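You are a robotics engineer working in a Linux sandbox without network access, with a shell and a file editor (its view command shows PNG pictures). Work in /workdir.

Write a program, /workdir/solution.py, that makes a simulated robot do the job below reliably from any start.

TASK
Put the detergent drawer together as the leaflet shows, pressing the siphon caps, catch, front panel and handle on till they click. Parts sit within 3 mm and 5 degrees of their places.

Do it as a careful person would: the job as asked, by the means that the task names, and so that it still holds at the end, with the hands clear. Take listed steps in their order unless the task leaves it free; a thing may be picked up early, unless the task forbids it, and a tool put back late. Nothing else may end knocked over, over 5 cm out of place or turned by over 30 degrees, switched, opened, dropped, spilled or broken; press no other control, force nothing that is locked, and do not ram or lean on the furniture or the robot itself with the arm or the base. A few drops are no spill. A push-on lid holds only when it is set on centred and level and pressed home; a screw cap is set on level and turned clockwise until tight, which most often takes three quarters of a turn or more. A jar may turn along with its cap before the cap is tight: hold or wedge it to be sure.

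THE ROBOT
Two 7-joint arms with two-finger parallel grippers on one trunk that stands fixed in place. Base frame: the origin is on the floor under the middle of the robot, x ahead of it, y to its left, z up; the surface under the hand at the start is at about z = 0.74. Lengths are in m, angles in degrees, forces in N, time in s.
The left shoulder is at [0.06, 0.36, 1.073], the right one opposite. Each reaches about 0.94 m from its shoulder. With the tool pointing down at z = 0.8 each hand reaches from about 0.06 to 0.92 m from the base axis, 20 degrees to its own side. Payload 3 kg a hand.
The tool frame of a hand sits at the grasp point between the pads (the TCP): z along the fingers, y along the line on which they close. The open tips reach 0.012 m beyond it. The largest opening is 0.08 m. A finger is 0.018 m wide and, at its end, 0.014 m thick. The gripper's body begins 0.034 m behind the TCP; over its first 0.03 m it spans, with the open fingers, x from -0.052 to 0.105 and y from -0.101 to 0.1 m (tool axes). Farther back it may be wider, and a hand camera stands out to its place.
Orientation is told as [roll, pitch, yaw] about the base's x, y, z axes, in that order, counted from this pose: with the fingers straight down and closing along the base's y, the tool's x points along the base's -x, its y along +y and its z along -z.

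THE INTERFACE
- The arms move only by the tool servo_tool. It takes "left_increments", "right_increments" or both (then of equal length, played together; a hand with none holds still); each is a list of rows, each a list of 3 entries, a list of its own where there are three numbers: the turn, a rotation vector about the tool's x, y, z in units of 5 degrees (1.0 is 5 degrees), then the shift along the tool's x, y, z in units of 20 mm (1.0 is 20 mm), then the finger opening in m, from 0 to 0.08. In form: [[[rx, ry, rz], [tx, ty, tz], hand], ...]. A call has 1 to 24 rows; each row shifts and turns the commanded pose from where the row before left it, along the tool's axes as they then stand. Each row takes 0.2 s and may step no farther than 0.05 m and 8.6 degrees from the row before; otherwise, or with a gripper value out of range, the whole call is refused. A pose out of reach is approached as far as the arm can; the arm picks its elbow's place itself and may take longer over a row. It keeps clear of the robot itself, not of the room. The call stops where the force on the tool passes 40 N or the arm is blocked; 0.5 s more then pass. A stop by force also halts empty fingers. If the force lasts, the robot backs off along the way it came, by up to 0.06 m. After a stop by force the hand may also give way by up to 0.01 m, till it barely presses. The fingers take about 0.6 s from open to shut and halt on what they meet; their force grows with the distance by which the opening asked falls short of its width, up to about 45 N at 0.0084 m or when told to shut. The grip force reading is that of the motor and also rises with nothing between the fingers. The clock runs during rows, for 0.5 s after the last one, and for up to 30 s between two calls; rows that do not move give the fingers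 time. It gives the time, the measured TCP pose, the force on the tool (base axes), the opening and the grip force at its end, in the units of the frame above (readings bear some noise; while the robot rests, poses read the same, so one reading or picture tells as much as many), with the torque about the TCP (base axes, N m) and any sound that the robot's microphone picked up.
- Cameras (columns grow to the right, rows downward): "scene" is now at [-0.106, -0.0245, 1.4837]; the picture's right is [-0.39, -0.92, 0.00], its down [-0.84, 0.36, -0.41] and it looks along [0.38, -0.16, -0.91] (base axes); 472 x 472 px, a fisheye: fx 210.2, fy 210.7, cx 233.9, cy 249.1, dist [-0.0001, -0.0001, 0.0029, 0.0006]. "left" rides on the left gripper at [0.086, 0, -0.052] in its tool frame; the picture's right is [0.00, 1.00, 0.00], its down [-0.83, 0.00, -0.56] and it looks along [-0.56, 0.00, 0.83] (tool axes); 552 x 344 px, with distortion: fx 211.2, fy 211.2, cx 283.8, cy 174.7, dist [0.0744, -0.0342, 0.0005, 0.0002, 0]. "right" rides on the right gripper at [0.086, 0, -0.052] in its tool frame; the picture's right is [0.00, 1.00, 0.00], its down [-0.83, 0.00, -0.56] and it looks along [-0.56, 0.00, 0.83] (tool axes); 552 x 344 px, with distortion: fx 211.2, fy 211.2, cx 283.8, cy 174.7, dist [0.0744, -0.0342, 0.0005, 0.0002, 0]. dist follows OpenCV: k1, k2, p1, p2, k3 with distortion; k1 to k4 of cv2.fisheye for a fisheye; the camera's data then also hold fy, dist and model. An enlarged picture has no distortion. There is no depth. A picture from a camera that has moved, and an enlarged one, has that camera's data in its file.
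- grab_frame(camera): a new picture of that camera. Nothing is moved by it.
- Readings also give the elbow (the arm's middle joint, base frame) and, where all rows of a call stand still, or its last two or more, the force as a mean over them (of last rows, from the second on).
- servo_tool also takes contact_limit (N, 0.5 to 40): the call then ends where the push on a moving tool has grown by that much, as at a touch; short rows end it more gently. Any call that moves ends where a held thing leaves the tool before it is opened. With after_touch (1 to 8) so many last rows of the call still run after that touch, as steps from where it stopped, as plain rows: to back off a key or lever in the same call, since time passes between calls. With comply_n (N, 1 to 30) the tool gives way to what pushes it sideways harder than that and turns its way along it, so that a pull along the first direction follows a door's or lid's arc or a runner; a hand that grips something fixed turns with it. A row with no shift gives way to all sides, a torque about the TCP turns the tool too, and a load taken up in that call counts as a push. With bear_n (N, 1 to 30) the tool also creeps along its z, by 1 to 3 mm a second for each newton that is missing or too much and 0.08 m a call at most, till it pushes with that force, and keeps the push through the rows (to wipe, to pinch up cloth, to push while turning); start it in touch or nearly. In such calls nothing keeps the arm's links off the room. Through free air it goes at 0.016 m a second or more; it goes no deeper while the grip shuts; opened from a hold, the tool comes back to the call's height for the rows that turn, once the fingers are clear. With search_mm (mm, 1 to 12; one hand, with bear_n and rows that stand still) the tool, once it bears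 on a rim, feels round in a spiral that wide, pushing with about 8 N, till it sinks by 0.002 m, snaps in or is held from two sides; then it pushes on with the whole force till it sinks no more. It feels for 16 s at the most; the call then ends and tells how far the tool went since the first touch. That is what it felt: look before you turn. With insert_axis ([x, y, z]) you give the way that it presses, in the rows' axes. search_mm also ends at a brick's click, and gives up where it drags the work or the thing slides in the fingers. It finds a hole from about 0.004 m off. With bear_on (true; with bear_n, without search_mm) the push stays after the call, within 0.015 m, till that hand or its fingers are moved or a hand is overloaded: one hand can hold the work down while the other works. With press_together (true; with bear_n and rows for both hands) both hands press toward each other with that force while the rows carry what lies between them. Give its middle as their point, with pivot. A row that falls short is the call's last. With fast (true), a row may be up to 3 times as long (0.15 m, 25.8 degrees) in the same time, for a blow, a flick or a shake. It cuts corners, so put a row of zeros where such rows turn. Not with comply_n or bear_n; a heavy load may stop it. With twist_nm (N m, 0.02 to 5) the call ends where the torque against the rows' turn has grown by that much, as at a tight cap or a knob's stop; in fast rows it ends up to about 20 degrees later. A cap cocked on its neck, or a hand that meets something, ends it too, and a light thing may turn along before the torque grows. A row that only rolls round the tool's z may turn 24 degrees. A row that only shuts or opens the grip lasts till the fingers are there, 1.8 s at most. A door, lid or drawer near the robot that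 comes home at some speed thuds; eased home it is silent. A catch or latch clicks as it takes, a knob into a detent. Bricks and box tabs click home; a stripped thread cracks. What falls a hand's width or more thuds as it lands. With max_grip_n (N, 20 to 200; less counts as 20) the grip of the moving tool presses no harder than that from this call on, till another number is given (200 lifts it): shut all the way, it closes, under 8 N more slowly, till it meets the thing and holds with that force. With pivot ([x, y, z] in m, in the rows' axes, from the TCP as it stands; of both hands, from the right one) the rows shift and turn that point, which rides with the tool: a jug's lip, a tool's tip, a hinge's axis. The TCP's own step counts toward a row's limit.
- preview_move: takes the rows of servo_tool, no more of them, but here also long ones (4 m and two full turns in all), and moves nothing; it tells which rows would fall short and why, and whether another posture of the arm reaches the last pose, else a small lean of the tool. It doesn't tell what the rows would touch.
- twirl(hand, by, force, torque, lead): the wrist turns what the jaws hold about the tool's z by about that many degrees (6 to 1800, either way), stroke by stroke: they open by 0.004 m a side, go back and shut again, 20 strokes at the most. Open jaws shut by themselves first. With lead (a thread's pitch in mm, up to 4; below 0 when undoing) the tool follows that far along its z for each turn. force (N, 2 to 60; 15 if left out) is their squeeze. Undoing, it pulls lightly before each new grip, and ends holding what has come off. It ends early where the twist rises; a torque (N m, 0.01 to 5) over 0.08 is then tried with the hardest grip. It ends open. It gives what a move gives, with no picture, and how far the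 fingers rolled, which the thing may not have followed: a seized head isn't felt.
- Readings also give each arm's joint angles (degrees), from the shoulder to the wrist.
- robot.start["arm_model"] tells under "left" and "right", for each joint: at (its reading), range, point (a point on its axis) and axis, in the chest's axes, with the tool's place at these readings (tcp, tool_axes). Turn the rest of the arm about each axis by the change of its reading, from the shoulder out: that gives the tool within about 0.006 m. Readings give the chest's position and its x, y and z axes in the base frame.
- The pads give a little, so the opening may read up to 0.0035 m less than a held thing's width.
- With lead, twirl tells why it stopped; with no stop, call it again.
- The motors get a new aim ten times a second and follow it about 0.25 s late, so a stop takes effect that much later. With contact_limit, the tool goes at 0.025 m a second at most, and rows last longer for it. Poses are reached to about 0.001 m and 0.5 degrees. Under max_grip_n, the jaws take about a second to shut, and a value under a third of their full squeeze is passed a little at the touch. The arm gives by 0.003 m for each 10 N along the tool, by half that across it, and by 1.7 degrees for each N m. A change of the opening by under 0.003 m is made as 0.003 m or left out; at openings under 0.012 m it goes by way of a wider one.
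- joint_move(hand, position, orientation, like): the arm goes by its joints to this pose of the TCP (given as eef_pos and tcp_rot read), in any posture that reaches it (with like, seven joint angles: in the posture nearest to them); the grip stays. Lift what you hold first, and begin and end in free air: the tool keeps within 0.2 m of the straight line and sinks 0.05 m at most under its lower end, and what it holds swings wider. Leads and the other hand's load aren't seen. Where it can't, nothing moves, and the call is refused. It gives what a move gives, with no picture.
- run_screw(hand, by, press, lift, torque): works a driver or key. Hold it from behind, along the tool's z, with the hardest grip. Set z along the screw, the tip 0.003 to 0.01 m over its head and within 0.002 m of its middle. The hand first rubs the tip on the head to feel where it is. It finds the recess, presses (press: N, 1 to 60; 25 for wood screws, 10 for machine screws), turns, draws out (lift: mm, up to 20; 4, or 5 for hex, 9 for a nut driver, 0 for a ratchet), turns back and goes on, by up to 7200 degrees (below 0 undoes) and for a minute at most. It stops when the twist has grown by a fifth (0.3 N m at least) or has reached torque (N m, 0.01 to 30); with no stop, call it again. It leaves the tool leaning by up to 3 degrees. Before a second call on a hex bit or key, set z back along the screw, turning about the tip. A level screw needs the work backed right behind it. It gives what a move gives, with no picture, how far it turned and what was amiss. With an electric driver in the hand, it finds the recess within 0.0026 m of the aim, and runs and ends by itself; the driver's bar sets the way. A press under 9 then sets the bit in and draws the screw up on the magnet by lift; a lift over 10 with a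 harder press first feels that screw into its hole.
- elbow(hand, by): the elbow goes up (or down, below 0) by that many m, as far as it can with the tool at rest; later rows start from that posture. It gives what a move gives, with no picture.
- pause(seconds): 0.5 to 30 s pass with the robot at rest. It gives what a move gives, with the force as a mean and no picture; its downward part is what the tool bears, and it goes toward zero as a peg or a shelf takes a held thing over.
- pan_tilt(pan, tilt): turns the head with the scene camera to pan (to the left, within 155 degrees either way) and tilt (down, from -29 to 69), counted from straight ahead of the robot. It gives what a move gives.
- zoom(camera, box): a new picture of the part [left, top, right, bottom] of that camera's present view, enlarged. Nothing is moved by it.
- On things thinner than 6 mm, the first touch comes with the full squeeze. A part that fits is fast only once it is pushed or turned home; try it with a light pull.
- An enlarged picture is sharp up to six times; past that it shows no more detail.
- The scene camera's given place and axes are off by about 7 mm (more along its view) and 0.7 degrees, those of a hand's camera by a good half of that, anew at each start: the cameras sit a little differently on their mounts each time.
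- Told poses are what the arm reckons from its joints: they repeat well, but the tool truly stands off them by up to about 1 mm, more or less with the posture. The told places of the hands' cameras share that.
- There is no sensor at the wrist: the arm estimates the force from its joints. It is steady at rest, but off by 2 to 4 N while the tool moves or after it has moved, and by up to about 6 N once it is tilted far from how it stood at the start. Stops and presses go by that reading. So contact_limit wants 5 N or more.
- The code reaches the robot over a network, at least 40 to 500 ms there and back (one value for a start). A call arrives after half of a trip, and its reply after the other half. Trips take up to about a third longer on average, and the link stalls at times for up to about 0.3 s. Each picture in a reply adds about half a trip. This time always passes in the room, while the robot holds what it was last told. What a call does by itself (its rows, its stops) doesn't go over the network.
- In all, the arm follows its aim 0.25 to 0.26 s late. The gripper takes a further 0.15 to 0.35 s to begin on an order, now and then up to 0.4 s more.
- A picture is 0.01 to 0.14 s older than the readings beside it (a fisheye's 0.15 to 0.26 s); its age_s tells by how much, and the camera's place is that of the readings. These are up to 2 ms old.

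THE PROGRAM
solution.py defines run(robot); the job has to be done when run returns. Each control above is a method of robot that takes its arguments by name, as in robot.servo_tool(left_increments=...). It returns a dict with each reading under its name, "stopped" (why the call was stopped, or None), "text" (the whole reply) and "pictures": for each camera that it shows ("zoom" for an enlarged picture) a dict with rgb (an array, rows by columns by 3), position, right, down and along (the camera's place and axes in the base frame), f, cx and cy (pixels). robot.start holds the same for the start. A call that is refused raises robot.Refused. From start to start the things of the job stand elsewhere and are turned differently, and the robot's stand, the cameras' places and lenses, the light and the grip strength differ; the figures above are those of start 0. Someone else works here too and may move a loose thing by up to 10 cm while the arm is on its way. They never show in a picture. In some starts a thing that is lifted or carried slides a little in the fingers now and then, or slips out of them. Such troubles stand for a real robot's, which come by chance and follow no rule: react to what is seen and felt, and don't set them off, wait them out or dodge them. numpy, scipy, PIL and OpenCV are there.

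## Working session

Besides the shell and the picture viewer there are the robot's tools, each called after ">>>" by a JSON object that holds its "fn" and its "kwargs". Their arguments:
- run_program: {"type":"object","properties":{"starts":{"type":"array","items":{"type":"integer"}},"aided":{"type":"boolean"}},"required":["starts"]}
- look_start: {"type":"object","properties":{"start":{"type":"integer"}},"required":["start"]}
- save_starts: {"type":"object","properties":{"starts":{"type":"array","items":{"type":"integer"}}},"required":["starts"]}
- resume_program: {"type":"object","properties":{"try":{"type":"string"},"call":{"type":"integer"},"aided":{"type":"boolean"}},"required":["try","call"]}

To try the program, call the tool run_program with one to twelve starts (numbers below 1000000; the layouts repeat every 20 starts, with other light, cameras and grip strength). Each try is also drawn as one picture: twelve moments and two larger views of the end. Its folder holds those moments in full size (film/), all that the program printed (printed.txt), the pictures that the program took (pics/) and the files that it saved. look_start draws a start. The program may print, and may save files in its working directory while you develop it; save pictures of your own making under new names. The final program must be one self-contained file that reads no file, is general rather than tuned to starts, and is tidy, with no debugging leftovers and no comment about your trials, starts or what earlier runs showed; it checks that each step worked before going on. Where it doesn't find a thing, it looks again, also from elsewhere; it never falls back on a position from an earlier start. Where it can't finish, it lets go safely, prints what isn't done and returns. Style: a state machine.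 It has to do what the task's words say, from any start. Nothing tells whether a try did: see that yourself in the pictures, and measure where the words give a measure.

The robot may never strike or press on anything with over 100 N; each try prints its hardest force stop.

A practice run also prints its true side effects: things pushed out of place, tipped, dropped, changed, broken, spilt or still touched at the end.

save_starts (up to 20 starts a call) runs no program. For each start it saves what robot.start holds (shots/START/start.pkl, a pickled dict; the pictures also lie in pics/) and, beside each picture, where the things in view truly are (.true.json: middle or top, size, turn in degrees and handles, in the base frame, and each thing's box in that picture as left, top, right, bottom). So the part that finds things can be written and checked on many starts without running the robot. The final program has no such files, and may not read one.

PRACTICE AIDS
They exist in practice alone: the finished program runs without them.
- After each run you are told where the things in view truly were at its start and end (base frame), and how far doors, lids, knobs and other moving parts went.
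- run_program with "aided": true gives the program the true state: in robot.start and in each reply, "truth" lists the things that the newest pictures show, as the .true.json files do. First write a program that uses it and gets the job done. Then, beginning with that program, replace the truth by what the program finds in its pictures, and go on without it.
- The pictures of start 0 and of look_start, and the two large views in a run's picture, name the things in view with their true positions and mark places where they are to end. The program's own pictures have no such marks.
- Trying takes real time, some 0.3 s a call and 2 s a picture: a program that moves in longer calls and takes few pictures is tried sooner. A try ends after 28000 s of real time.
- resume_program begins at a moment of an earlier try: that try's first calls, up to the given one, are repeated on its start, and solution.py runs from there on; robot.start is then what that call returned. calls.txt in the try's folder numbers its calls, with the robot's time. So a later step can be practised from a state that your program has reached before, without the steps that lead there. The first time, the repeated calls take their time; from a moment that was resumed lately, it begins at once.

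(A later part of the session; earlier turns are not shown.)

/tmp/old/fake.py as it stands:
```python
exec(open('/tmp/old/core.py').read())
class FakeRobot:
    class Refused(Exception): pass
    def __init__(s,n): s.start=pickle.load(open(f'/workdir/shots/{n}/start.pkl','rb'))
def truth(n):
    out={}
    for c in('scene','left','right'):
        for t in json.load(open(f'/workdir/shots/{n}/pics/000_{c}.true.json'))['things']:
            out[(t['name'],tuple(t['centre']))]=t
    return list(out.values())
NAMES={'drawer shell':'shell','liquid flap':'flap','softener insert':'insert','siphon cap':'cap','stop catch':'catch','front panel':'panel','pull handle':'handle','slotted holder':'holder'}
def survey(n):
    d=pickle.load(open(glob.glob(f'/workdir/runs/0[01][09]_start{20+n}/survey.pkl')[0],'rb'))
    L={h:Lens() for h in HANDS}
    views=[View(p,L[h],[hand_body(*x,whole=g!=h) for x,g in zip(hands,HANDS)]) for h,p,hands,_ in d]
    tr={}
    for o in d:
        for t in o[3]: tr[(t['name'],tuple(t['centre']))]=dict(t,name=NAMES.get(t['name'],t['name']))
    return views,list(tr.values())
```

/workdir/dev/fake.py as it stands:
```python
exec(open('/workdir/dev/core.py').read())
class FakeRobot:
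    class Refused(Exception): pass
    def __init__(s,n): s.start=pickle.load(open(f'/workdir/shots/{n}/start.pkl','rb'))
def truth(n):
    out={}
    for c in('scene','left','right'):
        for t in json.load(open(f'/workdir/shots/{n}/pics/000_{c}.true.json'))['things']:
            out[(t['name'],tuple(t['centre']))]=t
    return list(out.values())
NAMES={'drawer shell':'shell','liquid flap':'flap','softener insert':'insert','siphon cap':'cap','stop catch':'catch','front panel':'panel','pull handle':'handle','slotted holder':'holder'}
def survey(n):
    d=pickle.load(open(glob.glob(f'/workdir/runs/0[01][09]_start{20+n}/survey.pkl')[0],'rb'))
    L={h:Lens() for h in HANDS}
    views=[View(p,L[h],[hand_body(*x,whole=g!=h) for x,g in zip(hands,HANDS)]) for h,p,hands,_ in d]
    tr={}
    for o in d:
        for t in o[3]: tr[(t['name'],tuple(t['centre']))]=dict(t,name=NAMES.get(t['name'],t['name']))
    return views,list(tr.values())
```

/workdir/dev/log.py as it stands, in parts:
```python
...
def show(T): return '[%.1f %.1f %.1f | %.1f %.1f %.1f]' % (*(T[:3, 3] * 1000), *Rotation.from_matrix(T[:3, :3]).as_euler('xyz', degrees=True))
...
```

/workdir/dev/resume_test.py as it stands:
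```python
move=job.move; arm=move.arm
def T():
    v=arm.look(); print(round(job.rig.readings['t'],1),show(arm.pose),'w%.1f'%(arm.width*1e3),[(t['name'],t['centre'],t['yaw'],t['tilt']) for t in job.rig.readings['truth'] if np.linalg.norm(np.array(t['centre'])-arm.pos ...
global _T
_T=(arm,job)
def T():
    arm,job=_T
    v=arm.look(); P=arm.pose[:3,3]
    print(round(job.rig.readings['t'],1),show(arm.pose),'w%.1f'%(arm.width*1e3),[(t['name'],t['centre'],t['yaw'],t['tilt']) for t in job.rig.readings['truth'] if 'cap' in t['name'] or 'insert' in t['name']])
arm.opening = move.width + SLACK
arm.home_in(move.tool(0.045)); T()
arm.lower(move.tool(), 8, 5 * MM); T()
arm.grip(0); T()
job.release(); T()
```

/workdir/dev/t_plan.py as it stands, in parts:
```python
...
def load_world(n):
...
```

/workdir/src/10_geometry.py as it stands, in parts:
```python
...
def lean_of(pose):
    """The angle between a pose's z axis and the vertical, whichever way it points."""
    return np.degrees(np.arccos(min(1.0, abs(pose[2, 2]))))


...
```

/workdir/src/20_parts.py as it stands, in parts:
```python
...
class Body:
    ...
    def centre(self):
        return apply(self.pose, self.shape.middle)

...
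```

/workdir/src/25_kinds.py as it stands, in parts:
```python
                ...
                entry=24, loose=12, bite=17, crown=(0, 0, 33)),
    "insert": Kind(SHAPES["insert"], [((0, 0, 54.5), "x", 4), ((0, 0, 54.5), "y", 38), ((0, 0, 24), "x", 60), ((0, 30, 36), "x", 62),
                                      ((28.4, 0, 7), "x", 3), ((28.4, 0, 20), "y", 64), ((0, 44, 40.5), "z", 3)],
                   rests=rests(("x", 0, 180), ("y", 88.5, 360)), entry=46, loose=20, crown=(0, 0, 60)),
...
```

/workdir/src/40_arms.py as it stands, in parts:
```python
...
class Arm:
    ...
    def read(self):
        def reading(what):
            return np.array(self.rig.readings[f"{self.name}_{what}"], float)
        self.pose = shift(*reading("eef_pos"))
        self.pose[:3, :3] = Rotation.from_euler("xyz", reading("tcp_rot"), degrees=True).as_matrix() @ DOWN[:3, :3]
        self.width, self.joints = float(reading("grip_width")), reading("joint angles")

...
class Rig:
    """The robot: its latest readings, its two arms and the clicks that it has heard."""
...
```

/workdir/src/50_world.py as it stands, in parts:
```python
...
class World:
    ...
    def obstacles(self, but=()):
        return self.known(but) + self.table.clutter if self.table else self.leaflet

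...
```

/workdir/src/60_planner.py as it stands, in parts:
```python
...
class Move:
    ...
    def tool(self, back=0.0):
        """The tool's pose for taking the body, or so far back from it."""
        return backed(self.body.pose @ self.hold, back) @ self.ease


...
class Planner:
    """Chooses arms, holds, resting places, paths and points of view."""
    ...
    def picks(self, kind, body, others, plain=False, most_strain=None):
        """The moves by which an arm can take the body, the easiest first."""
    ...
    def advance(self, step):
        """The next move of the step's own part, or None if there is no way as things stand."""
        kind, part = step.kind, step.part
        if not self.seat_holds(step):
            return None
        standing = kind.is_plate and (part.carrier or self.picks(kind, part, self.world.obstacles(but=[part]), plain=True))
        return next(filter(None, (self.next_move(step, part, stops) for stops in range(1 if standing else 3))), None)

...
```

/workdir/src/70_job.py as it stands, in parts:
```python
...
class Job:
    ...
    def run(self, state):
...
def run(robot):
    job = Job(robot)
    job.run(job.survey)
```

```bash
cd /workdir && cat src/70_job.py; cat dev/inject.py dev/log.py
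```

```text
# ---------------------------------------------------------------- the job

# Points of view for a survey, for the left hand (mirrored for the right): position, yaw and pitch.
STATIONS = [((0.62, 0.22, 1.08), 0, 25), ((0.70, 0.28, 1.08), -70, 15),
            ((0.58, 0.42, 1.02), 20, 25), ((0.44, 0.2, 1.04), 0, 15),
            ((0.74, 0.4, 1.0), -20, 10), ((0.5, 0.3, 1.14), -45, 20)]
# Sideways offsets (mm) that are tried in turn when a part meets a rim instead of going in.
RETRIES = [(0, 0), (0, 0), (0.9, 0.5), (-0.9, -0.5), (0.9, -0.5), (-0.9, 0.5), (1.8, 0), (-1.8, 0), (0, 1.2), (0, -1.2)]
MOST_VISITS, MOST_SURVEYS = 14, 6       # for each step of the leaflet


class Job:
    """The state machine. Each state is a method that returns the next one."""

    def __init__(self, robot):
        self.rig, self.world = Rig(robot), World()
        self.planner, self.visits = Planner(self.rig, self.world), collections.Counter()
        self.move, self.calibrated, self.jams, self.clicks = None, False, 0, 0

    def run(self, state):
        while state:
            self.visits[state, self.step] += 1
            if self.visits[state, self.step] > (MOST_SURVEYS if state == self.survey else MOST_VISITS):
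                state = self.give_up
            try:
                state = state()
            except Slipped:
                state = self.dropped
            except self.rig.robot.Refused as refusal:
                print("Refused:", refusal)
                state = None if state == self.give_up else self.survey

    @property
    def step(self):
        return next((step for step in self.world.steps if not step.done), None)

    @property
    def moved(self):
        """The step whose part the present move takes; None if it takes the shell."""
        return next((step for step in self.world.steps if step.part is self.move.body), None)

    @property
    def missing(self):
        """A step whose part is missing and can still be searched for, or None."""
        return next((step for step in self.world.steps if step.part is None and step.places), None)

    @property
    def needs_click(self):
        return self.step.kind.bite > 0 and self.rig.clicks == self.clicks

    # ---- shared actions

    def rise(self, arm):
        """Goes straight up till the hand is well clear of everything."""
        arm.glide(raised(arm.aim, max(0.0, 0.06 - self.planner.headroom(arm, arm.aim))))

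    def travel(self, arm, goal):
        """Goes to the goal through free air, after sending the other arm away if it is in the way.
        Returns why it was stopped, or None."""
        other = self.rig.other(arm)
        if arm.drift() > 40:
            self.rise(arm)
            arm.unfold(arm.aim)
        if goal is not arm.parking and self.planner.crowds(arm, self.planner.route(arm, goal)):
            self.travel(other, other.parking)
        stopped = arm.play(self.planner.route(arm, goal))
        if stopped == "fell short" and self.planner.headroom(arm, arm.pose) > -0.01:
            arm.unfold(arm.parking)
            stopped = arm.play(self.planner.route(arm, goal))
        if not stopped and arm.drift() > 20:
            self.rig.call("elbow", hand=arm.name, by=0.3)
        return stopped

    def release(self):
        """Opens the fingers and draws them clear."""
        arm = self.move.arm
        arm.load = None
        arm.grip(self.move.width + SLACK)
        arm.glide(backed(arm.aim, HOVER), 0.015)

    def lay_down(self, goal, rest):
        """Lowers the held part from above its goal till it touches, and lets go. It then comes to rest."""
        arm, part = self.move.arm, self.move.body
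        arm.lower(raised(goal, -1.5 * MM) @ inv(part.local), 6)
        part.carrier, part.local = None, rest
        self.moved.put(part)
        self.release()

    def look_round(self, target, arms, distances, elevations, views=()):
        """Adds a view of the target by each of the arms in turn, each from a side that is new to it."""
        views = list(views)
        for arm in arms:
            sides = [unit((view.told[:3, 3] - target)[:2]) for view in views if view.lens is arm.lens]

            def fault(eye):
                alike = (unit((eye - target)[:2]) @ side for side in sides)
                return 6 * np.linalg.norm(eye - target) + 2 * max(alike, default=0)
            arm.opening = OPEN
            post = self.planner.vantage(arm, target, distances, elevations, fault, alone=True)
            if post is not None and not self.travel(arm, post):
                views.append(arm.look())
        return views

    def observe(self, arm, target, part):
        """An enlarged view of the part from across the holding hand's own view, by the other hand; or none."""
        other, own = self.rig.other(arm), unit((apply(arm.pose, CAMERA_IN_TOOL) - target)[:2])
        points = apply(part.pose, part.shape.points[::max(1, len(part.shape.points) // 40)])
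        screens = [arm.hand()] + self.world.leaflet

        def fault(eye):
            hidden = np.any([screen.hides(points, eye) for screen in screens], 0).mean()
            return 3 * (unit((eye - target)[:2]) @ own) ** 2 + 4 * hidden + 3 * np.linalg.norm(eye - target)
        other.opening = OPEN
        post = self.planner.vantage(other, target, (0.3, 0.38, 0.46, 0.56), (18, 26, 36), fault)
        if post is None or (post is not other.aim and self.travel(other, post)):
            return []
        return [other.look(np.vstack([part.corners(), target + box(*[(-0.05, 0.05)] * 2, (-0.07, 0))]))]

    def measure_in_hand(self, views):
        """Fits the held part to the views, allowing for more and more slip. Returns whether it was seen."""
        arm, part = self.move.arm, self.move.body
        start, found = part.pose, [(0.2, part.pose)]
        for slip, swing in ((1.5, 2), (5, 12), (10, 30)):
            part.pose = start
            score = fit(part, views, slide_in(arm.pose, part, slip, swing), self.world.known())
            found.append((score - 0.01 * slip, part.pose))
        score, part.pose = max(found, key=lambda entry: entry[0])
        return score > 0.2

    def press_down(self, arm, limits):
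        """Presses harder and harder till a click is heard."""
        for limit in limits:
            if self.needs_click:
                arm.lower(raised(arm.aim, -0.018), limit, 1.5 * MM)

    def withdraw(self):
        for arm in self.rig.arms:
            arm.opening = OPEN
            self.travel(arm, arm.parking)

    # ---- states: finding things

    def survey(self):
        """Looks over the table from above, from more and more places till everything is found."""
        views = []
        for position, yaw, pitch in STATIONS:
            for arm in self.rig.arms:
                arm.opening = arm.opening if arm.load else OPEN
                self.travel(arm, tool_pose(np.multiply(position, (1, arm.side, 1)), yaw * arm.side, pitch))
            for arm in self.rig.arms:
                views.append(arm.look())
                views[-1].hidden_by += [Body(a.load.shape, a.load.pose) for a in self.rig.arms if a.load]
                if len(views) <= 2 and not self.calibrated:
                    views[-1].learn_cast()
            if len(views) % 4 == 0 and self.world.find_fixtures(views):
                self.world.settle(views, [] if self.calibrated else [arm.lens for arm in self.rig.arms])
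                if not self.calibrated:
                    self.world.take_stock(views)
                    if not self.calibrate(views):
                        return self.survey
                if self.world.take_stock(views) or len(views) == 2 * len(STATIONS):
                    return self.carry if any(arm.load for arm in self.rig.arms) else self.plan
        return self.survey

    def calibrate(self, views):
        """Adds close views of the shell from different sides and fits the lenses. Returns whether all agree."""
        left, right = self.rig.arms
        close = self.look_round(self.world.shell.centre(), (left, left, right, right), (0.24, 0.3, 0.38), (40, 60))
        self.calibrated = min(self.world.settle(views + close, [left.lens, right.lens])) > 0.22
        if not self.calibrated:
            left.lens.error, right.lens.error = np.zeros((2, 7))
        return self.calibrated

    def dropped(self):
        """The part has left the fingers."""
        self.world.lose(self.moved)
        self.move.arm.load = None
        self.rise(self.move.arm)
        return self.search

    def search(self):
        """Looks for a missing part from close by and from all sides."""
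        step = self.missing
        place = np.r_[step.places[0].centre()[:2], TABLE + 0.02]
        near = min(self.rig.arms, key=lambda arm: arm.distance_to(place))
        views = self.look_round(place, [near] * 4, (0.24, 0.3, 0.38), (50, 70))
        if not views or not self.world.confirm(views, place):
            return self.survey
        del step.places[0]
        return self.plan if self.world.find(step, views, place) else self.survey

    # ---- states: taking and carrying

    def plan(self):
        if self.step is None:
            return self.finish
        if self.missing:
            return self.search
        if self.step.part is None:
            return self.survey
        if self.step.part.carrier is self.world.shell:
            return self.push
        self.move, self.jams = self.planner.plan(self.step), 0
        return self.approach if self.move else self.survey

    def approach(self):
        """Hovers over the thing and looks whether it is where it was thought to be."""
        move, world, step = self.move, self.world, self.moved
        move.arm.opening = OPEN
        if self.travel(move.arm, move.tool(HOVER)):
            return self.survey
        before, view = move.tool(), move.arm.look()
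        fixture = move.body.carrier if step else world.shell
        if fixture and not world.sight(fixture, [view]):
            return self.survey
        if step and not world.examine(step, view):
            world.lose(step)
            return self.search
        if step and step.doubtful and len(step.views) < 3:
            step.views = self.look_round(move.body.centre(), [move.arm] * 2, (0.22, 0.3), (45, 60), step.views)
            return self.plan
        distance, angle = gap(before, move.tool())
        unmoved = distance < 0.012 and angle < 14
        return self.grasp if unmoved and has_room(move.tool(), move.width, world.obstacles(), MM) else self.plan

    def grasp(self):
        move, arm = self.move, self.move.arm
        arm.opening = move.width + SLACK
        arm.home_in(move.tool(0.045))
        if arm.lower(move.tool(), 8, 5 * MM) < 2.5 * MM:
            arm.grip(0)
            if max(SHUT, move.width - 7 * MM) < arm.width < move.width + 4 * MM:
                return self.lift if self.moved else self.slide
        self.release()
        return self.approach

    def slide(self):
        """Slides the shell over the table to where the hands can work on it."""
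        arm, shell = self.move.arm, self.world.shell
        hold, start = inv(shell.pose) @ arm.aim, shell.pose
        yaw, way = heading(inv(start) @ self.move.goal), (self.move.goal - start)[:3, 3]
        count = int(max(np.linalg.norm(way) / 0.008, abs(yaw) / 3)) + 1
        arm.play([shift(*way * s) @ start @ turn("z", yaw * s) @ hold for s in np.arange(1, count + 1) / count])
        there = arm.pose @ inv(hold)
        shell.pose = on_table(*there[:2, 3], heading(there))
        self.release()
        return self.plan if self.world.sight(shell, [arm.look()]) else self.survey

    def lift(self):
        move, arm, part = self.move, self.move.arm, self.move.body
        local = move.ease @ inv(arm.pose) @ part.pose
        part.carrier, part.local = arm, shift(y=-(local @ move.hold)[1, 3]) @ local
        arm.load, self.clicks, self.moved.pushes = part, self.rig.clicks, 0
        if arm.glide(raised(arm.aim, 0.04), 0.008):
            self.world.lose(self.moved)
            self.release()
            return self.search
        return self.carry

    def carry(self):
        """Brings the part to just above its goal."""
        move, rise = self.move, 0.035
        goal = self.world.shell.pose @ move.rest if move.goal is None else move.goal
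        if move.goal is None:
            rise = max(rise, max(body.corners()[:, 2].max() for body in self.world.drawer()) + 9 * MM - goal[2, 3])
        if self.travel(move.arm, raised(goal, rise) @ inv(move.body.local)):
            return self.survey
        return self.align if move.goal is None else self.set_down

    def set_down(self):
        """Puts the part on the table, to be taken again in another way."""
        move, arm, part = self.move, self.move.arm, self.move.body
        self.measure_in_hand([arm.look(part.corners())])
        if not has_room(move.goal @ inv(part.local), move.width, self.world.obstacles(), 0.0, 3 * MM):
            return self.put_down
        arm.home_in(raised(move.goal, 0.025) @ inv(part.local))
        self.lay_down(move.goal, move.rest)
        return self.plan

    def put_down(self):
        """Puts down a part that sits badly in the fingers, just as it hangs."""
        arm, step, goal = self.move.arm, self.moved, self.planner.open_spot(self.move.arm)
        self.travel(arm, raised(goal, 0.05) @ inv(step.part.local))
        self.lay_down(raised(goal, -0.02), goal)
        self.world.lose(step)
        return self.search

    # ---- states: seating

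    def align(self):
        """Measures the shell and the held part together, with both hands' cameras."""
        arm, part, world = self.move.arm, self.move.body, self.world
        whole, bodies, before = arm.look(), world.known() + [part], part.local
        if not world.sight(world.shell, [whole], [part]):
            return self.survey
        seated = Body(part.shape, world.shell.pose @ self.move.rest)
        views = [arm.look(np.vstack([part.corners(), seated.corners()]))]
        for view in self.observe(arm, part.centre(), part):
            if pin(view, world.shell, spread(1.5, 1.5, 0.2, 0.3), bodies) > 0.22:
                views.append(view)
        if not self.measure_in_hand(views):
            self.jams += 1
            return self.align if self.jams % 2 else self.put_down
        whole.play = views[0].play = 0.2
        adjust({world.shell: spread(1, 0.4, 0.05, 0.5), part: slide_in(arm.pose, part, 1, 1)}, [whole] + views, bodies)
        if not (move := self.planner.reseating(self.step, self.move)):
            return self.put_down
        self.move, (distance, angle) = move, gap(inv(before), inv(part.local))
        return self.insert if distance < 6 * MM and angle < 5 else self.carry

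    def insert(self):
        """Lowers the part into its guides, and lifts it again if it meets a rim."""
        move, arm, kind, shell = self.move, self.move.arm, self.step.kind, self.world.shell
        offset = shell.pose[:3, :2] @ RETRIES[self.jams % len(RETRIES)] * MM
        goal = way = shift(*offset) @ shell.pose @ move.rest @ inv(move.body.local)
        arm.home_in(raised(goal, arm.aim[2, 3] - goal[2, 3]))
        for back, height in kind.detour:
            way = shift(*shell.pose[:3, 1] * back * MM) @ goal
            if arm.lower(raised(way, height * MM), 8) > 1.5 * MM:
                break
        depth = move.early or -2.5 * MM
        height = arm.lower(raised(way, depth), 8) + depth
        if height < max(kind.bite * MM, move.early + 2.5 * MM):
            return self.let_go if move.early else self.press
        self.jams += 1
        arm.glide(raised(arm.aim, kind.entry * MM + 8 * MM - height), 0.008)
        return self.carry

    def press(self):
        self.press_down(self.move.arm, (20, 31))
        return self.let_go

    def let_go(self):
        part = self.move.body
        part.carrier, part.local = self.world.shell, self.move.rest
        self.release()
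        return self.push if self.needs_click else self.check

    def check(self):
        """Looks whether the part sits in its place."""
        arm, step, world = self.move.arm, self.step, self.world
        arm.grip(OPEN)
        view = arm.look()
        if not world.sight(world.shell, [view]):
            return self.survey
        seen = Body(step.part.shape, step.part.pose)
        score = fit(seen, [view], spread(0.7, 0.7, 0.7, 1), world.known(but=[step.part]))
        distance, angle = gap(seen.pose, step.part.pose)
        step.done = score > 0.25 and distance < 3 * MM and angle < 4
        return self.plan

    def push(self):
        """Presses the part home with the shut fingertips, and feels whether it stands as high as it should."""
        step, kind = self.step, self.step.kind
        if not (move := self.planner.pushing(step)):
            return self.give_up
        arm, goal = move.arm, move.tool()
        goal[:3, 3] = apply(step.part.pose, np.array(kind.crown) * MM) - goal[:3, 2] * TIP
        arm.opening = 0.0
        if self.travel(arm, raised(goal, 0.05)) or arm.home_in(raised(goal, 0.05)):
            return self.survey
        if arm.lower(raised(goal, -6 * MM), 8) > 3 * MM:
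            self.press_down(arm, (20, 31, 38))
        level = abs(arm.pose[2, 3] - goal[2, 3]) < 3 * MM
        arm.glide(raised(arm.aim, HOVER), 0.015)
        step.pushes += 1
        step.done = level and (not self.needs_click or step.pushes > 1)
        if not step.done:
            self.world.lose(step)
        return self.plan

    # ---- states: the end

    def finish(self):
        self.withdraw()
        print("The drawer is put together.")

    def give_up(self):
        """Puts down what a hand holds, withdraws and tells what is not done."""
        print("Not done:", ", ".join(step.name for step in self.world.steps if not step.done))
        if self.move and self.move.arm.load:
            with contextlib.suppress(Slipped):
                self.put_down()
            self.move.arm.load = None
        self.withdraw()


def run(robot):
    job = Job(robot)
    job.run(job.survey)


# ======== practice only: opens the fingers on the way, to practise finding a fallen part
import os
_RNG = np.random.default_rng(int(re.search(r'start(\d+)', os.getcwd())[1])); _ASKED = set(); _OPEN_FROM = [None]; _CHANCE = 0.45
_play2, _call2 = Arm.play, Rig.call
def call(self, control, **k):
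    if _OPEN_FROM[0] and control == 'servo_tool':
        first, width = _OPEN_FROM[0]; _OPEN_FROM[0] = None
        for row in (k.get('left_increments') or k['right_increments'])[first:]: row[2] = width
    return _call2(self, control, **k)
Rig.call = call
def play(self, poses, **k):
    step = self.load and _J[0].moved
    if step and _S[0] == 'carry' and len(poses) > 7 and step not in _ASKED:
        _ASKED.add(step)
        if _RNG.random() < _CHANCE:
            cut = int(_RNG.integers(3, len(poses))); first = max(cut - 5, 0)
            if first: _play2(self, poses[:first])
            load, self.load = self.load, None
            _OPEN_FROM[0] = (cut - first - 2, min(0.08, self.width + 0.008))
            _play2(self, poses[first:cut]); self.grip(0); self.load = load
            log('    ! let fall %d/%d' % (cut, len(poses)))
            raise Slipped
    return _play2(self, poses, **k)
Arm.play = play
_give_up = Job.give_up
def give_up(self):
    _give_up(self)
    if self.step and self.calibrated:
        self.step.places = []; self.step.done = True
        return self.plan
Job.give_up = give_up


# ======== practice logging (not part of the final program)
import pickle, time, traceback, sys
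np.set_printoptions(precision=2, suppress=True, linewidth=200)
_LOG = open('log.txt', 'w'); _N = [0]; _J = [None]; _C = [0]
def log(*a): print(*a, file=_LOG, flush=True)
def show(T): return '[%.1f %.1f %.1f | %.1f %.1f %.1f]' % (*(T[:3, 3] * 1000), *Rotation.from_matrix(T[:3, :3]).as_euler('xyz', degrees=True))
def _snapshot(job):
    w = job.world
    def car(b): return None if b.carrier is None else 'shell' if b.carrier is w.shell else 'holder' if b.carrier is w.holder else b.carrier.name
    m = job.move
    return dict(shell=w.shell.pose, holder=w.holder.pose, leaflet=[b.pose for b in w.leaflet], parts=[s.part and (car(s.part), s.part.local, s.part.pose) for s in w.steps],
                done=[s.done for s in w.steps], askew=[s.askew for s in w.steps], places=[[b.centre() for b in s.places] for s in w.steps], clutter=w.table and [(c.shape.pieces[0], c.pose) for c in w.table.clutter], lens=[(a.lens.error, a.lens.cast) for a in job.rig.arms], call=_C[0], clicks=job.rig.clicks - job.clicks,
                arms=[(a.aim, a.opening, a.pose, a.width) for a in job.rig.arms], jams=job.jams,
                move=m and (m.arm.name, next((i for i, s in enumerate(w.steps) if s.part is m.body), -1), m.hold, m.width, m.goal, m.rest, m.ease, m.early))
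_look = Arm.look
def look(self, points=None):
    v = _look(self, points); _N[0] += 1; v.n = _N[0]
    pic = dict(rgb=cv2.imencode('.png', v.rgb)[1], position=v.told[:3, 3], right=v.told[:3, 0], down=v.told[:3, 1], along=v.told[:3, 2], f=v.f, cx=v.middle[0], cy=v.middle[1], dist=v.bend)
    pickle.dump(dict(hand=self.name, pic=pic, before=_snapshot(_J[0]), truth=self.rig.readings.get('truth'), state=_S[0]), open('v%03d.pkl' % v.n, 'wb'))
    return v
Arm.look = look
_call = Rig.call
def call(self, control, **k):
    r = _call(self, control, **k); _C[0] += 1
    if control in ('servo_tool', 'joint_move', 'elbow'):
        h = k.get('hand') or ('left' if 'left_increments' in k else 'right'); a = self.arms[h == 'right']
        heard = [l for l in r['text'].split('\n') if l.startswith('heard')]
        opts = {x: y for x, y in k.items() if 'increments' not in x and control == 'servo_tool'}
        if r['stopped'] or heard or opts or control == 'joint_move':
            log('    c%d' % _C[0], h[0], control[:5], opts, 'z%.1f' % ((a.pose[2, 3] - TABLE) * 1e3), 'F', np.array(r[h + '_contact_force']), 'w%.1f' % (a.width * 1e3), re.sub(r'\(.*?\)|the force on the tool changed by as much as was asked|; the commanded pose now lies.*?got', '', r['stopped'] or '')[:170], *heard)
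    return r
Rig.call = call
_play = Arm.play
def play(self, poses, **k):
    r = _play(self, poses, **k)
    if r == 'fell short': log('    FELL SHORT', self.name, show(poses[-1]), show(self.pose), self.joints)
    elif len(poses) > 6 and not k:
        d = np.abs(self.solve(self.aim)[0][0] - self.joints).max()
        if d > 35: log('    posture off', self.name, round(d), self.joints)
    return r
Arm.play = play
_home = Arm.home_in
def home_in(self, goal):
    c = _C[0]; r = _home(self, goal)
    if _S[0] == 'insert' or _C[0] - c > 2: log('    home', _C[0] - c, show(inv(goal) @ self.pose))
    return r
Arm.home_in = home_in
_fit = fit
def fit(body, views, doubt, others=(), tries=60):
    p = body.pose; s = _fit(body, views, doubt, others, tries)
    if _S[0] not in ('survey', 'search') and tries > 10:
        name = [k for k, x in SHAPES.items() if x is body.shape][0]
        log('    fit', name, [v.n for v in views], '%.2f' % s, show(inv(p) @ body.pose))
    return s
_S = ['']; _W = [0]
_grip = Arm.grip
def grip(self, opening):
    _grip(self, opening)
    if opening == 0: _W[0] = self.width; log('    shut w%.1f' % (self.width * 1e3))
Arm.grip = grip
def _wrap(name):
    f = getattr(Job, name)
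    def g(self):
        _S[0] = name; t = time.process_time()
        log('%s %s c%d t%.0f v%d' % (name.upper(), self.step and self.step.name, _C[0], self.rig.readings['t'], _N[0]))
        r = f(self); m = self.move
        if name == 'plan' and m and r == self.approach: log('    move', m.arm.name, self.moved and self.moved.name, 'seat' if m.goal is None else show(m.goal), 'pick', show(m.tool()), 'w%.0f cost %.1f early %.0f' % (m.width * 1e3, m.cost, m.early * 1e3))
        if name == 'plan' and r == self.survey: log('    ! no plan')
        if name == 'align' and m.arm.load: log('    in hand', show(m.body.local @ m.hold), 'shell', show(self.world.shell.pose))
        if name in ('insert', 'press') and m.arm.load: log('    part at', show(inv(self.world.shell.pose @ m.rest) @ m.body.pose))
        if name == 'survey': log('    lens', [np.r_[a.lens.error[:3] * 1e3, np.degrees(a.lens.error[3:6])] for a in self.rig.arms], 'shell', show(self.world.shell.pose), [s.part and (s.part.centre()[:2] * 1e3).round().astype(int).tolist() for s in self.world.steps if s.kind.stand is None])
        if time.process_time() - t > 6: log('    cpu %.0f' % (time.process_time() - t))
        if name == 'survey' and self.world.table: pickle.dump(self.world.table.to_edge, open('table.pkl', 'wb'))
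        if name == 'grasp' and r == self.approach: log('    ! missed w%.1f' % (_W[0] * 1e3))
        pickle.dump(dict(_snapshot(self), next=r and r.__name__), open('s%03d_%s.pkl' % (_C[0], name), 'wb'))
        return r
    g.__name__ = name
    setattr(Job, name, g)
for _n in STATES if 'STATES' in globals() else 'survey search put_down plan approach grasp slide lift carry set_down align insert press let_go push check dropped finish give_up'.split(): _wrap(_n)
_find = World.find
def find(self, step, views, place):
    r = _find(self, step, views, place); rig = _J[0].rig
    want = dict(cap='siphon', flap='flap', insert='insert', catch='catch', panel='panel', handle='handle').get(step.name, step.name)
    ts = [t for t in rig.readings.get('truth') or [] if want in t['name']]
    log('    find', step.name, [v.n for v in views], (place * 1e3).round(), r and (show(step.part.pose), (step.part.centre() * 1e3).round(), 'tilt %.0f' % np.degrees(np.arccos(step.part.pose[2, 2]))), 'truth', [(t['centre'], t['yaw'], t['tilt']) for t in ts])
    log('    !', 'not found' if not r else 'at seat' if step.part.carrier else 'askew' if step.askew else 'level')
    return r
World.find = find
_settle = World.settle
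def settle(self, views, lenses=()):
    r = _settle(self, views, lenses); log('    settle', np.array(r), 'wobble', np.array([np.linalg.norm(v.wobble[:3]) * 1e3 for v in views])); return r
World.settle = settle
def run(robot):
    job = _J[0] = Job(robot); t0 = time.time()
    try: job.run(job.survey)
    except Exception: log(traceback.format_exc()); print(traceback.format_exc()[-600:])
    log('END t%.0f calls %d views %d cpu %.0f real %.0f' % (job.rig.readings['t'], _C[0], _N[0], time.process_time(), time.time() - t0))
```

```bash
cd /workdir && cat dev/t_plan.py dev/summ.py dev/replay.py dev/t_lost.py; cat dev/build.py
```

```text
exec(open('/workdir/dev/fake.py').read())
def load_world(n):
    d=pickle.load(open(f'/workdir/dev/worlds/{n}.pkl','rb')); _,tr=survey(n)
    w=World(); w.table=d['table']; w.leaflet=[Body(SHAPES['leaflet'],p) for p in d['leaflet']]
    T={t['name']:t for t in tr}
    w.shell.pose=on_table(*T['shell']['centre'][:2],T['shell']['yaw'])@shift(0,.0035,0); w.holder.pose=on_table(*T['holder']['centre'][:2],T['holder']['yaw'])
    caps=[t for t in tr if t['name']=='cap']
    for s,p in zip(w.steps,d['parts']):
        if s.kind.stand is None:
            t=T[s.name] if s.name!='cap' else min(caps,key=lambda t:np.hypot(*(p[:2,3]-t['centre'][:2])))
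            if s.name=='cap' or t['tilt']>5:
                b=Body(s.kind.shape,p); b.pose=shift(*(t['centre'][:2]-b.centre()[:2]))@p; s.part=b
            else: s.part=Body(s.kind.shape,on_table(*t['centre'][:2],t['yaw']))
    w.table.clutter=[c for c in w.table.clutter if all(np.linalg.norm((c.centre()-s.part.centre())[:2])>0.05 for s in w.steps)]
    return w
def simulate(n,w,verbose=False):
    rig=Rig(FakeRobot(n)); P=Planner(rig,w); out=[]; t0=time.time()
    for s in w.steps:
        for k in range(6):
            t1=time.time(); m=P.plan(s)
            if m is None: out.append('FAIL '+s.name); break
            body=m.body
            if body is w.shell: out.append('SLIDE(%s %.0f,%.0f,%.0f %.0fs)'%(m.arm.name[0],*((m.goal-w.shell.pose)[:2,3]*100),heading(inv(w.shell.pose)@m.goal),time.time()-t1))
            elif body is not s.part: out.append('CLEAR')
            tag=m.arm.name[0].upper()+'%.0f'%lean_of(body.pose@m.hold)
            if m.goal is None:
                s.part.carrier=w.shell; s.part.local=m.rest; s.done=True
                out.append('%s:%s>%.0f'%(s.name[:3],tag,lean_of(s.part.pose@m.hold))+('(%.1f)'%m.cost if m.cost>1.5 else '')); break
            if body is not w.shell: out.append('[%s>%.0f %.2f,%.2f]'%(tag,lean_of(m.goal@m.hold),*m.rest[:2,3]))
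            body.pose=m.rest
        if not s.done: s.part.carrier=w.shell; s.part.local=s.seat; s.done=True
    return ' '.join(out)+' %.0fs'%(time.time()-t0)
if __name__=='__main__':
    for n in (map(int,sys.argv[1:]) if len(sys.argv)>1 else range(20)):
        print(n,simulate(n,load_world(n)),flush=True)
"""usage: summ.py RUNPREFIX  -> one compact block per run"""
import sys,glob,re
AB=dict(SURVEY='SURVEY',PLAN='p',APPROACH='a',GRASP='g',SLIDE='SLIDE',LIFT='l',CARRY='c',SET_DOWN='D',ALIGN='A',INSERT='I',PRESS='P',LET_GO='o',PUSH='U',CHECK='k',DROPPED='DROPPED',FINISH='FIN',GIVE_UP='GIVEUP',PUT_DOWN='PUTDOWN')
for d in sorted(glob.glob('/workdir/runs/'+sys.argv[1]+'*')):
    L=open(d+'/log.txt').read().split('\n'); out=[]; cur=None; notes=[]
    for l in L:
        m=re.match(r'([A-Z_]+) (.*?) c(\d+) t(\d+) v(\d+)',l)
        if m:
            if m[2]!=cur: cur=m[2]; out.append(' | %s c%s:'%(cur.split()[0],m[3]))
            a=AB.get(m[1],m[1]); out.append(a if len(a)==1 else ' %s(c%s) '%(a,m[3]))
        elif l.startswith('    move'): out.append('<%s>'%l.split()[1][0].upper())
        elif 'heard: snap' in l: out.append('*')
        elif 'heard' in l: out.append('[%s]'%l.split('heard:')[1].strip())
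        elif 'FELL' in l: out.append('[short]')
        elif 'joint' in l: out.append('[J]')
        elif l.startswith('    !'): out.append('[%s]'%l[5:].strip())
        elif l.startswith('END') or 'Error' in l: notes.append(l)
    s=''.join(out); s=re.sub(r'p<(.)>aglcAI(P\*?ok|oU\*)',r'\1ok',s); s=s.replace('aglcD','D')
    print(d.split('/')[-1],*notes,'\n  ',s[:2500])
exec(open('/workdir/dev/fake.py').read())
class FakeArm:
    def __init__(s,name,st): s.name=name; s.aim,s.opening,s.pose,s.width=st
def restore(snap,layout=None):
    w=World(); w.shell.pose=snap['shell']; w.holder.pose=snap['holder']; w.leaflet=[Body(SHAPES['leaflet'],p) for p in snap['leaflet']]
    w.arms={h:FakeArm(h,a) for h,a in zip(HANDS,snap['arms'])}
    w.lenses={h:Lens(*[x.copy() for x in l]) for h,l in zip(HANDS,snap['lens'])}
    car={None:None,'shell':w.shell,'holder':w.holder,**w.arms}
    for s,p,d in zip(w.steps,snap['parts'],snap['done']):
        s.part=p and Body(s.kind.shape,p[1],car[p[0]]); s.done=d
    for s,a in zip(w.steps,snap.get('askew',[])): s.askew=a
    return w
def load(run,n,lenses=None):
    d=pickle.load(open(glob.glob(f'/workdir/runs/{run}*/v{n:03d}.pkl')[0],'rb')); w=restore(d['before'])
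    pic=dict(d['pic'],rgb=cv2.imdecode(d['pic']['rgb'],1))
    v=View(pic,(lenses or w.lenses)[d['hand']],[hand_body(a.pose,a.width,h!=d['hand']) for h,a in w.arms.items()])
    v.n,v.hand,v.state,v.truth,v.world,v.snap=n,d['hand'],d['state'],d['truth'],w,d['before']
    return v
def everything(w): return w.known()+[s.part for s in w.steps if s.part and s.part not in w.known()]
def offline(run,snap):
    """world + planner from a state snapshot"""
    folder=glob.glob('/workdir/runs/'+run+'*')[0]; d=pickle.load(open(sorted(glob.glob(folder+'/'+snap+'*.pkl'))[0],'rb')); n=int(re.search(r'start(\d+)',folder)[1])%20
    w=restore(d); w.table=t=Table.__new__(Table); t.chart=Chart([]); t.to_edge=np.load(f'/workdir/dev/worlds/edge{n}.npy')
    t.clutter=[Body(Shape([p/MM],step=8.0),pose) for p,pose in d.get('clutter') or []]
    rig=Rig(FakeRobot(n))
    for a,s in zip(rig.arms,d['arms']): a.aim=a.pose=s[0]
    return w,Planner(rig,w)
"""usage: t_lost.py RUNPREFIX [index...]  replays logged finds"""
exec(open('/workdir/dev/replay.py').read())
import ast
def cases(prefix):
    for f in sorted(glob.glob('/workdir/runs/'+prefix+'*/log.txt')):
        for l in open(f):
            m=re.match(r'    find (.*?) (\[[\d, ]*\]) \[(.*?)\] (.*) truth (.*)',l)
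            if m: yield f.split('/')[-2],m[1],ast.literal_eval(m[2]),np.array([float(x) for x in m[3].split()])*MM,ast.literal_eval(m[5])
def setup(run,name,ns,place):
    views=[load(run,n) for n in ns]; w=views[-1].world; n=int(re.search(r'start(\d+)',run)[1])%20
    for v in views: v.lens=w.lenses[v.hand]
    w.table=t=Table.__new__(Table); t.chart=Chart([]); t.to_edge=np.load(f'/workdir/dev/worlds/edge{n}.npy'); t.clutter=[]
    step=[s for s in w.steps if s.name==name and s.part is None and not s.done][0]
    w.confirm(views,place)
    return w,step,views
def pictures(views,bodies,centre,size=(330,250),label=''):
    out=[]
    for v in views:
        px,d=v.project(centre[None]); im=cv2.getRectSubPix(overlay(v,bodies,1.5),size,tuple(map(float,px[0]*1.5))); cv2.putText(im,label,(3,12),0,0.45,(255,255,0),1); out.append(im); label=''
    return out
if __name__=='__main__':
    ims=[]; _support=support; verbose='-v' in sys.argv; args=[a for a in sys.argv[2:] if a!='-v']
    def support(body,views,others=()):
        r=_support(body,views,others)
        if verbose: print('     %6.0f %.2f clr %.1f'%(r*1e3,edge_score(body,views,others)[0],clearance(body,others)*1e3),show(body.pose),(body.centre()*1e3).round())
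        return r
    for i,(run,name,ns,place,tr) in enumerate(cases(sys.argv[1])):
        if args and str(i) not in args: continue
        w,step,views=setup(run,name,ns,place); t=time.time(); ok=w.find(step,views,place)
        if ok:
            c=step.part.centre(); T=min(tr,key=lambda t:np.linalg.norm(c-t[0])) if tr else None; tilt=np.degrees(np.arccos(step.part.pose[2,2]))
            print(i,run,name,'seat' if step.part.carrier else 'askew' if step.askew else 'level','off %s tilt %.0f yaw %.0f'%(T and ((c-T[0])*1e3).round(),tilt,heading(step.part.pose)),T,'%.0fs'%(time.time()-t),flush=True)
        else: print(i,run,name,'NOT FOUND',tr,place,flush=True)
        ims+=pictures(views[:4],[step.part] if ok else [],step.part.centre() if ok else place,label='%d %s'%(i,name))
    pack(ims,'/tmp/o.png',1330)
"""usage: build.py [extra files...]  -> solution.py = src/[0-8]*.py + extras"""
import glob,sys
files=sorted(glob.glob('/workdir/src/[0-8]*.py'))+sys.argv[1:]
open('/workdir/solution.py','w').write(''.join(open(f).read() for f in files))
print(sum(1 for _ in open('/workdir/solution.py')),'lines')
```

```bash
cd /workdir && grep -n '"insert"' -A3 dev/src_016/*.py | grep -n "(0, 0" | head -5; python3 - <<'E'
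import re
p='/workdir/src/25_kinds.py'; s=open(p).read()
s=s.replace('''[((0, 0, 54.5), "x", 4), ((0, 0, 54.5), "y", 38), ((0, 0, 24), "x", 60), ((0, 30, 36), "x", 62),
                                      ((28.4, 0, 7), "x", 3), ((28.4, 0, 20), "y", 64), ((0, 44, 40.5), "z", 3)],''','''[((0, 0, 54.5), "x", 4), ((0, 0, 54.5), "y", 38), ((0, 0, 57.5), "y", 36), ((0, 0, 24), "x", 60),
                                      ((0, 30, 36), "x", 62), ((28.4, 0, 7), "x", 3), ((28.4, 0, 20), "y", 64), ((0, 44, 40.5), "z", 3)],''')
open(p,'w').write(s)
E
timeout 500 python3 dev/t_plan.py 17 18
```

```text
6:dev/src_016/25_kinds.py:34:    "insert": Kind(SHAPES["insert"], [((0, 0, 57.5), 90, 4), ((0, 0, 57.5), 0, 38)],
7:dev/src_016/25_kinds.py-35-                   rests=rests(("x", 0, 180), ("y", 88.5, 360)), entry=46, crown=(0, 0, 60)),
8:dev/src_016/25_kinds.py-36-    "catch": Kind(SHAPES["catch"], [((0, 0, 23.5), 0, 16), ((0, 0, 22), 90, 28)],
9:dev/src_016/25_kinds.py-37-                  rests=rests(("x", 0, 180), ("x", 90, 360), ("y", 90, 360)), entry=17, bite=12, crown=(0, 0, 31)),
17 lon:L0>0 fla:L0>0 sho:L0>0 cap:R0>0 cap:R0>0 [R37>37 0.64,-0.42] ins:R0>0 cat:R0>0 pan:L8>8 han:R0>0 2s
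18 lon:L0>0 fla:L0>0 sho:L0>0 SLIDE(l -6,-0,0 92s) [R33>52 0.64,-0.30] cap:R0>0 cap:R0>0 ins:R15>15(3.6) [R0>0 0.61,-0.12] cat:L0>0 pan:L0>0 [R30>30 0.64,-0.15] han:R0>0 95s
```

```bash
cd /workdir && cat > /tmp/p18.py <<'E'
import sys; sys.argv=['x']
exec(open('/workdir/dev/t_plan.py').read().split("if __name__")[0])
w=load_world(18); rig=Rig(FakeRobot(18)); P=Planner(rig,w)
for s in w.steps[:3]: s.part.carrier=w.shell; s.part.local=s.seat; s.done=True
s=w.steps[3]
print(show(w.shell.pose),[ (x.name,(x.part.centre()*1e3).round(), round(lean_of(x.part.pose))) for x in w.steps[3:]], show(w.leaflet[0].pose))
import cProfile,pstats
for f in (P.seat_holds,P.advance,P.clear_away,P.slide):
    t=time.time(); r=f(s); print(f.__name__, len(r) if isinstance(r,list) else r is not None, round(time.time()-t,1))
E
python3 /tmp/p18.py
```

```text
[736.5 23.1 740.0 | 0.00 0.00 -88.00] [('cap', array([ 757., -101.,  749.]), 85), ('cap', array([ 575., -213.,  756.]), 0), ('insert', array([ 863., -122.,  770.]), 0), ('catch', array([ 746., -175.,  756.]), 0), ('panel', array([789., 295., 788.]), 0), ('handle', array([ 902., -293.,  754.]), 0)] [964.0 12.0 740.0 | 0.00 0.00 0.00]
seat_holds 2 0.1
advance False 17.7
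clear_away False 72.7
slide True 1.5
```

```bash
cd /workdir && cat >> /tmp/p18.py <<'E'
E
sed -i 's/^for f in .*/for f in ():/' /tmp/p18.py && cat >> /tmp/p18.py <<'E'
cProfile.run('P.advance(s)','/tmp/prof'); pstats.Stats('/tmp/prof').sort_stats('cumtime').print_stats(14)
pk=P.picks(s.kind,s.part,w.obstacles(but=[s.part])); print(len(pk),[(p.arm.name[0],round(p.width*1e3),round(lean_of(p.tool())),round(p.cost,1)) for p in pk])
E
python3 /tmp/p18.py | cut -c1-170
```

```text
[736.5 23.1 740.0 | 0.00 0.00 -88.00] [('cap', array([ 757., -101.,  749.]), 85), ('cap', array([ 575., -213.,  756.]), 0), ('insert', array([ 863., -122.,  770.]), 0), (
Fri Jan  1 18:47:57 2027    /tmp/prof

         16732304 function calls (16685189 primitive calls) in 23.781 seconds

   Ordered by: cumulative time
   List reduced from 230 to 14 due to restriction <14>

   ncalls  tottime  percall  cumtime  percall filename:lineno(function)
        1    0.000    0.000   23.781   23.781 {built-in method builtins.exec}
        1    0.000    0.000   23.781   23.781 <string>:1(<module>)
        1    0.000    0.000   23.781   23.781 /workdir/src/60_planner.py:204(advance)
        1    0.000    0.000   23.599   23.599 {built-in method builtins.next}
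        4    0.000    0.000   23.599    5.900 /workdir/src/60_planner.py:210(<genexpr>)
     93/3    0.022    0.000   23.599    7.866 /workdir/src/60_planner.py:189(next_move)
       94    0.101    0.001   14.804    0.157 /workdir/src/60_planner.py:91(picks)
      418    0.060    0.000   13.496    0.032 /workdir/src/60_planner.py:41(strains_with_hover)
      433    0.018    0.000   12.654    0.029 /workdir/src/60_planner.py:35(strains)
      433    1.274    0.003   12.224    0.028 /workdir/src/40_arms.py:109(solve)
     9526    4.189    0.000    7.941    0.001 /workdir/src/40_arms.py:96(_chain)
       79    0.224    0.003    6.849    0.087 /workdir/src/60_planner.py:127(seating)
    12370    0.050    0.000    5.597    0.000 /workdir/src/60_planner.py:45(has_room)
    12149    0.013    0.000    5.582    0.000 /workdir/src/60_planner.py:95(<lambda>)


2 [('r', 21, 25, np.float64(1.6)), ('r', 21, 33, np.float64(2.3))]
```

```bash
cd /workdir && python3 dev/build.py dev/log.py dev/inject.py && python3 -c "import ast;ast.parse(open('solution.py').read())" && cp -r src dev/src_019
```

```text
2239 lines
```

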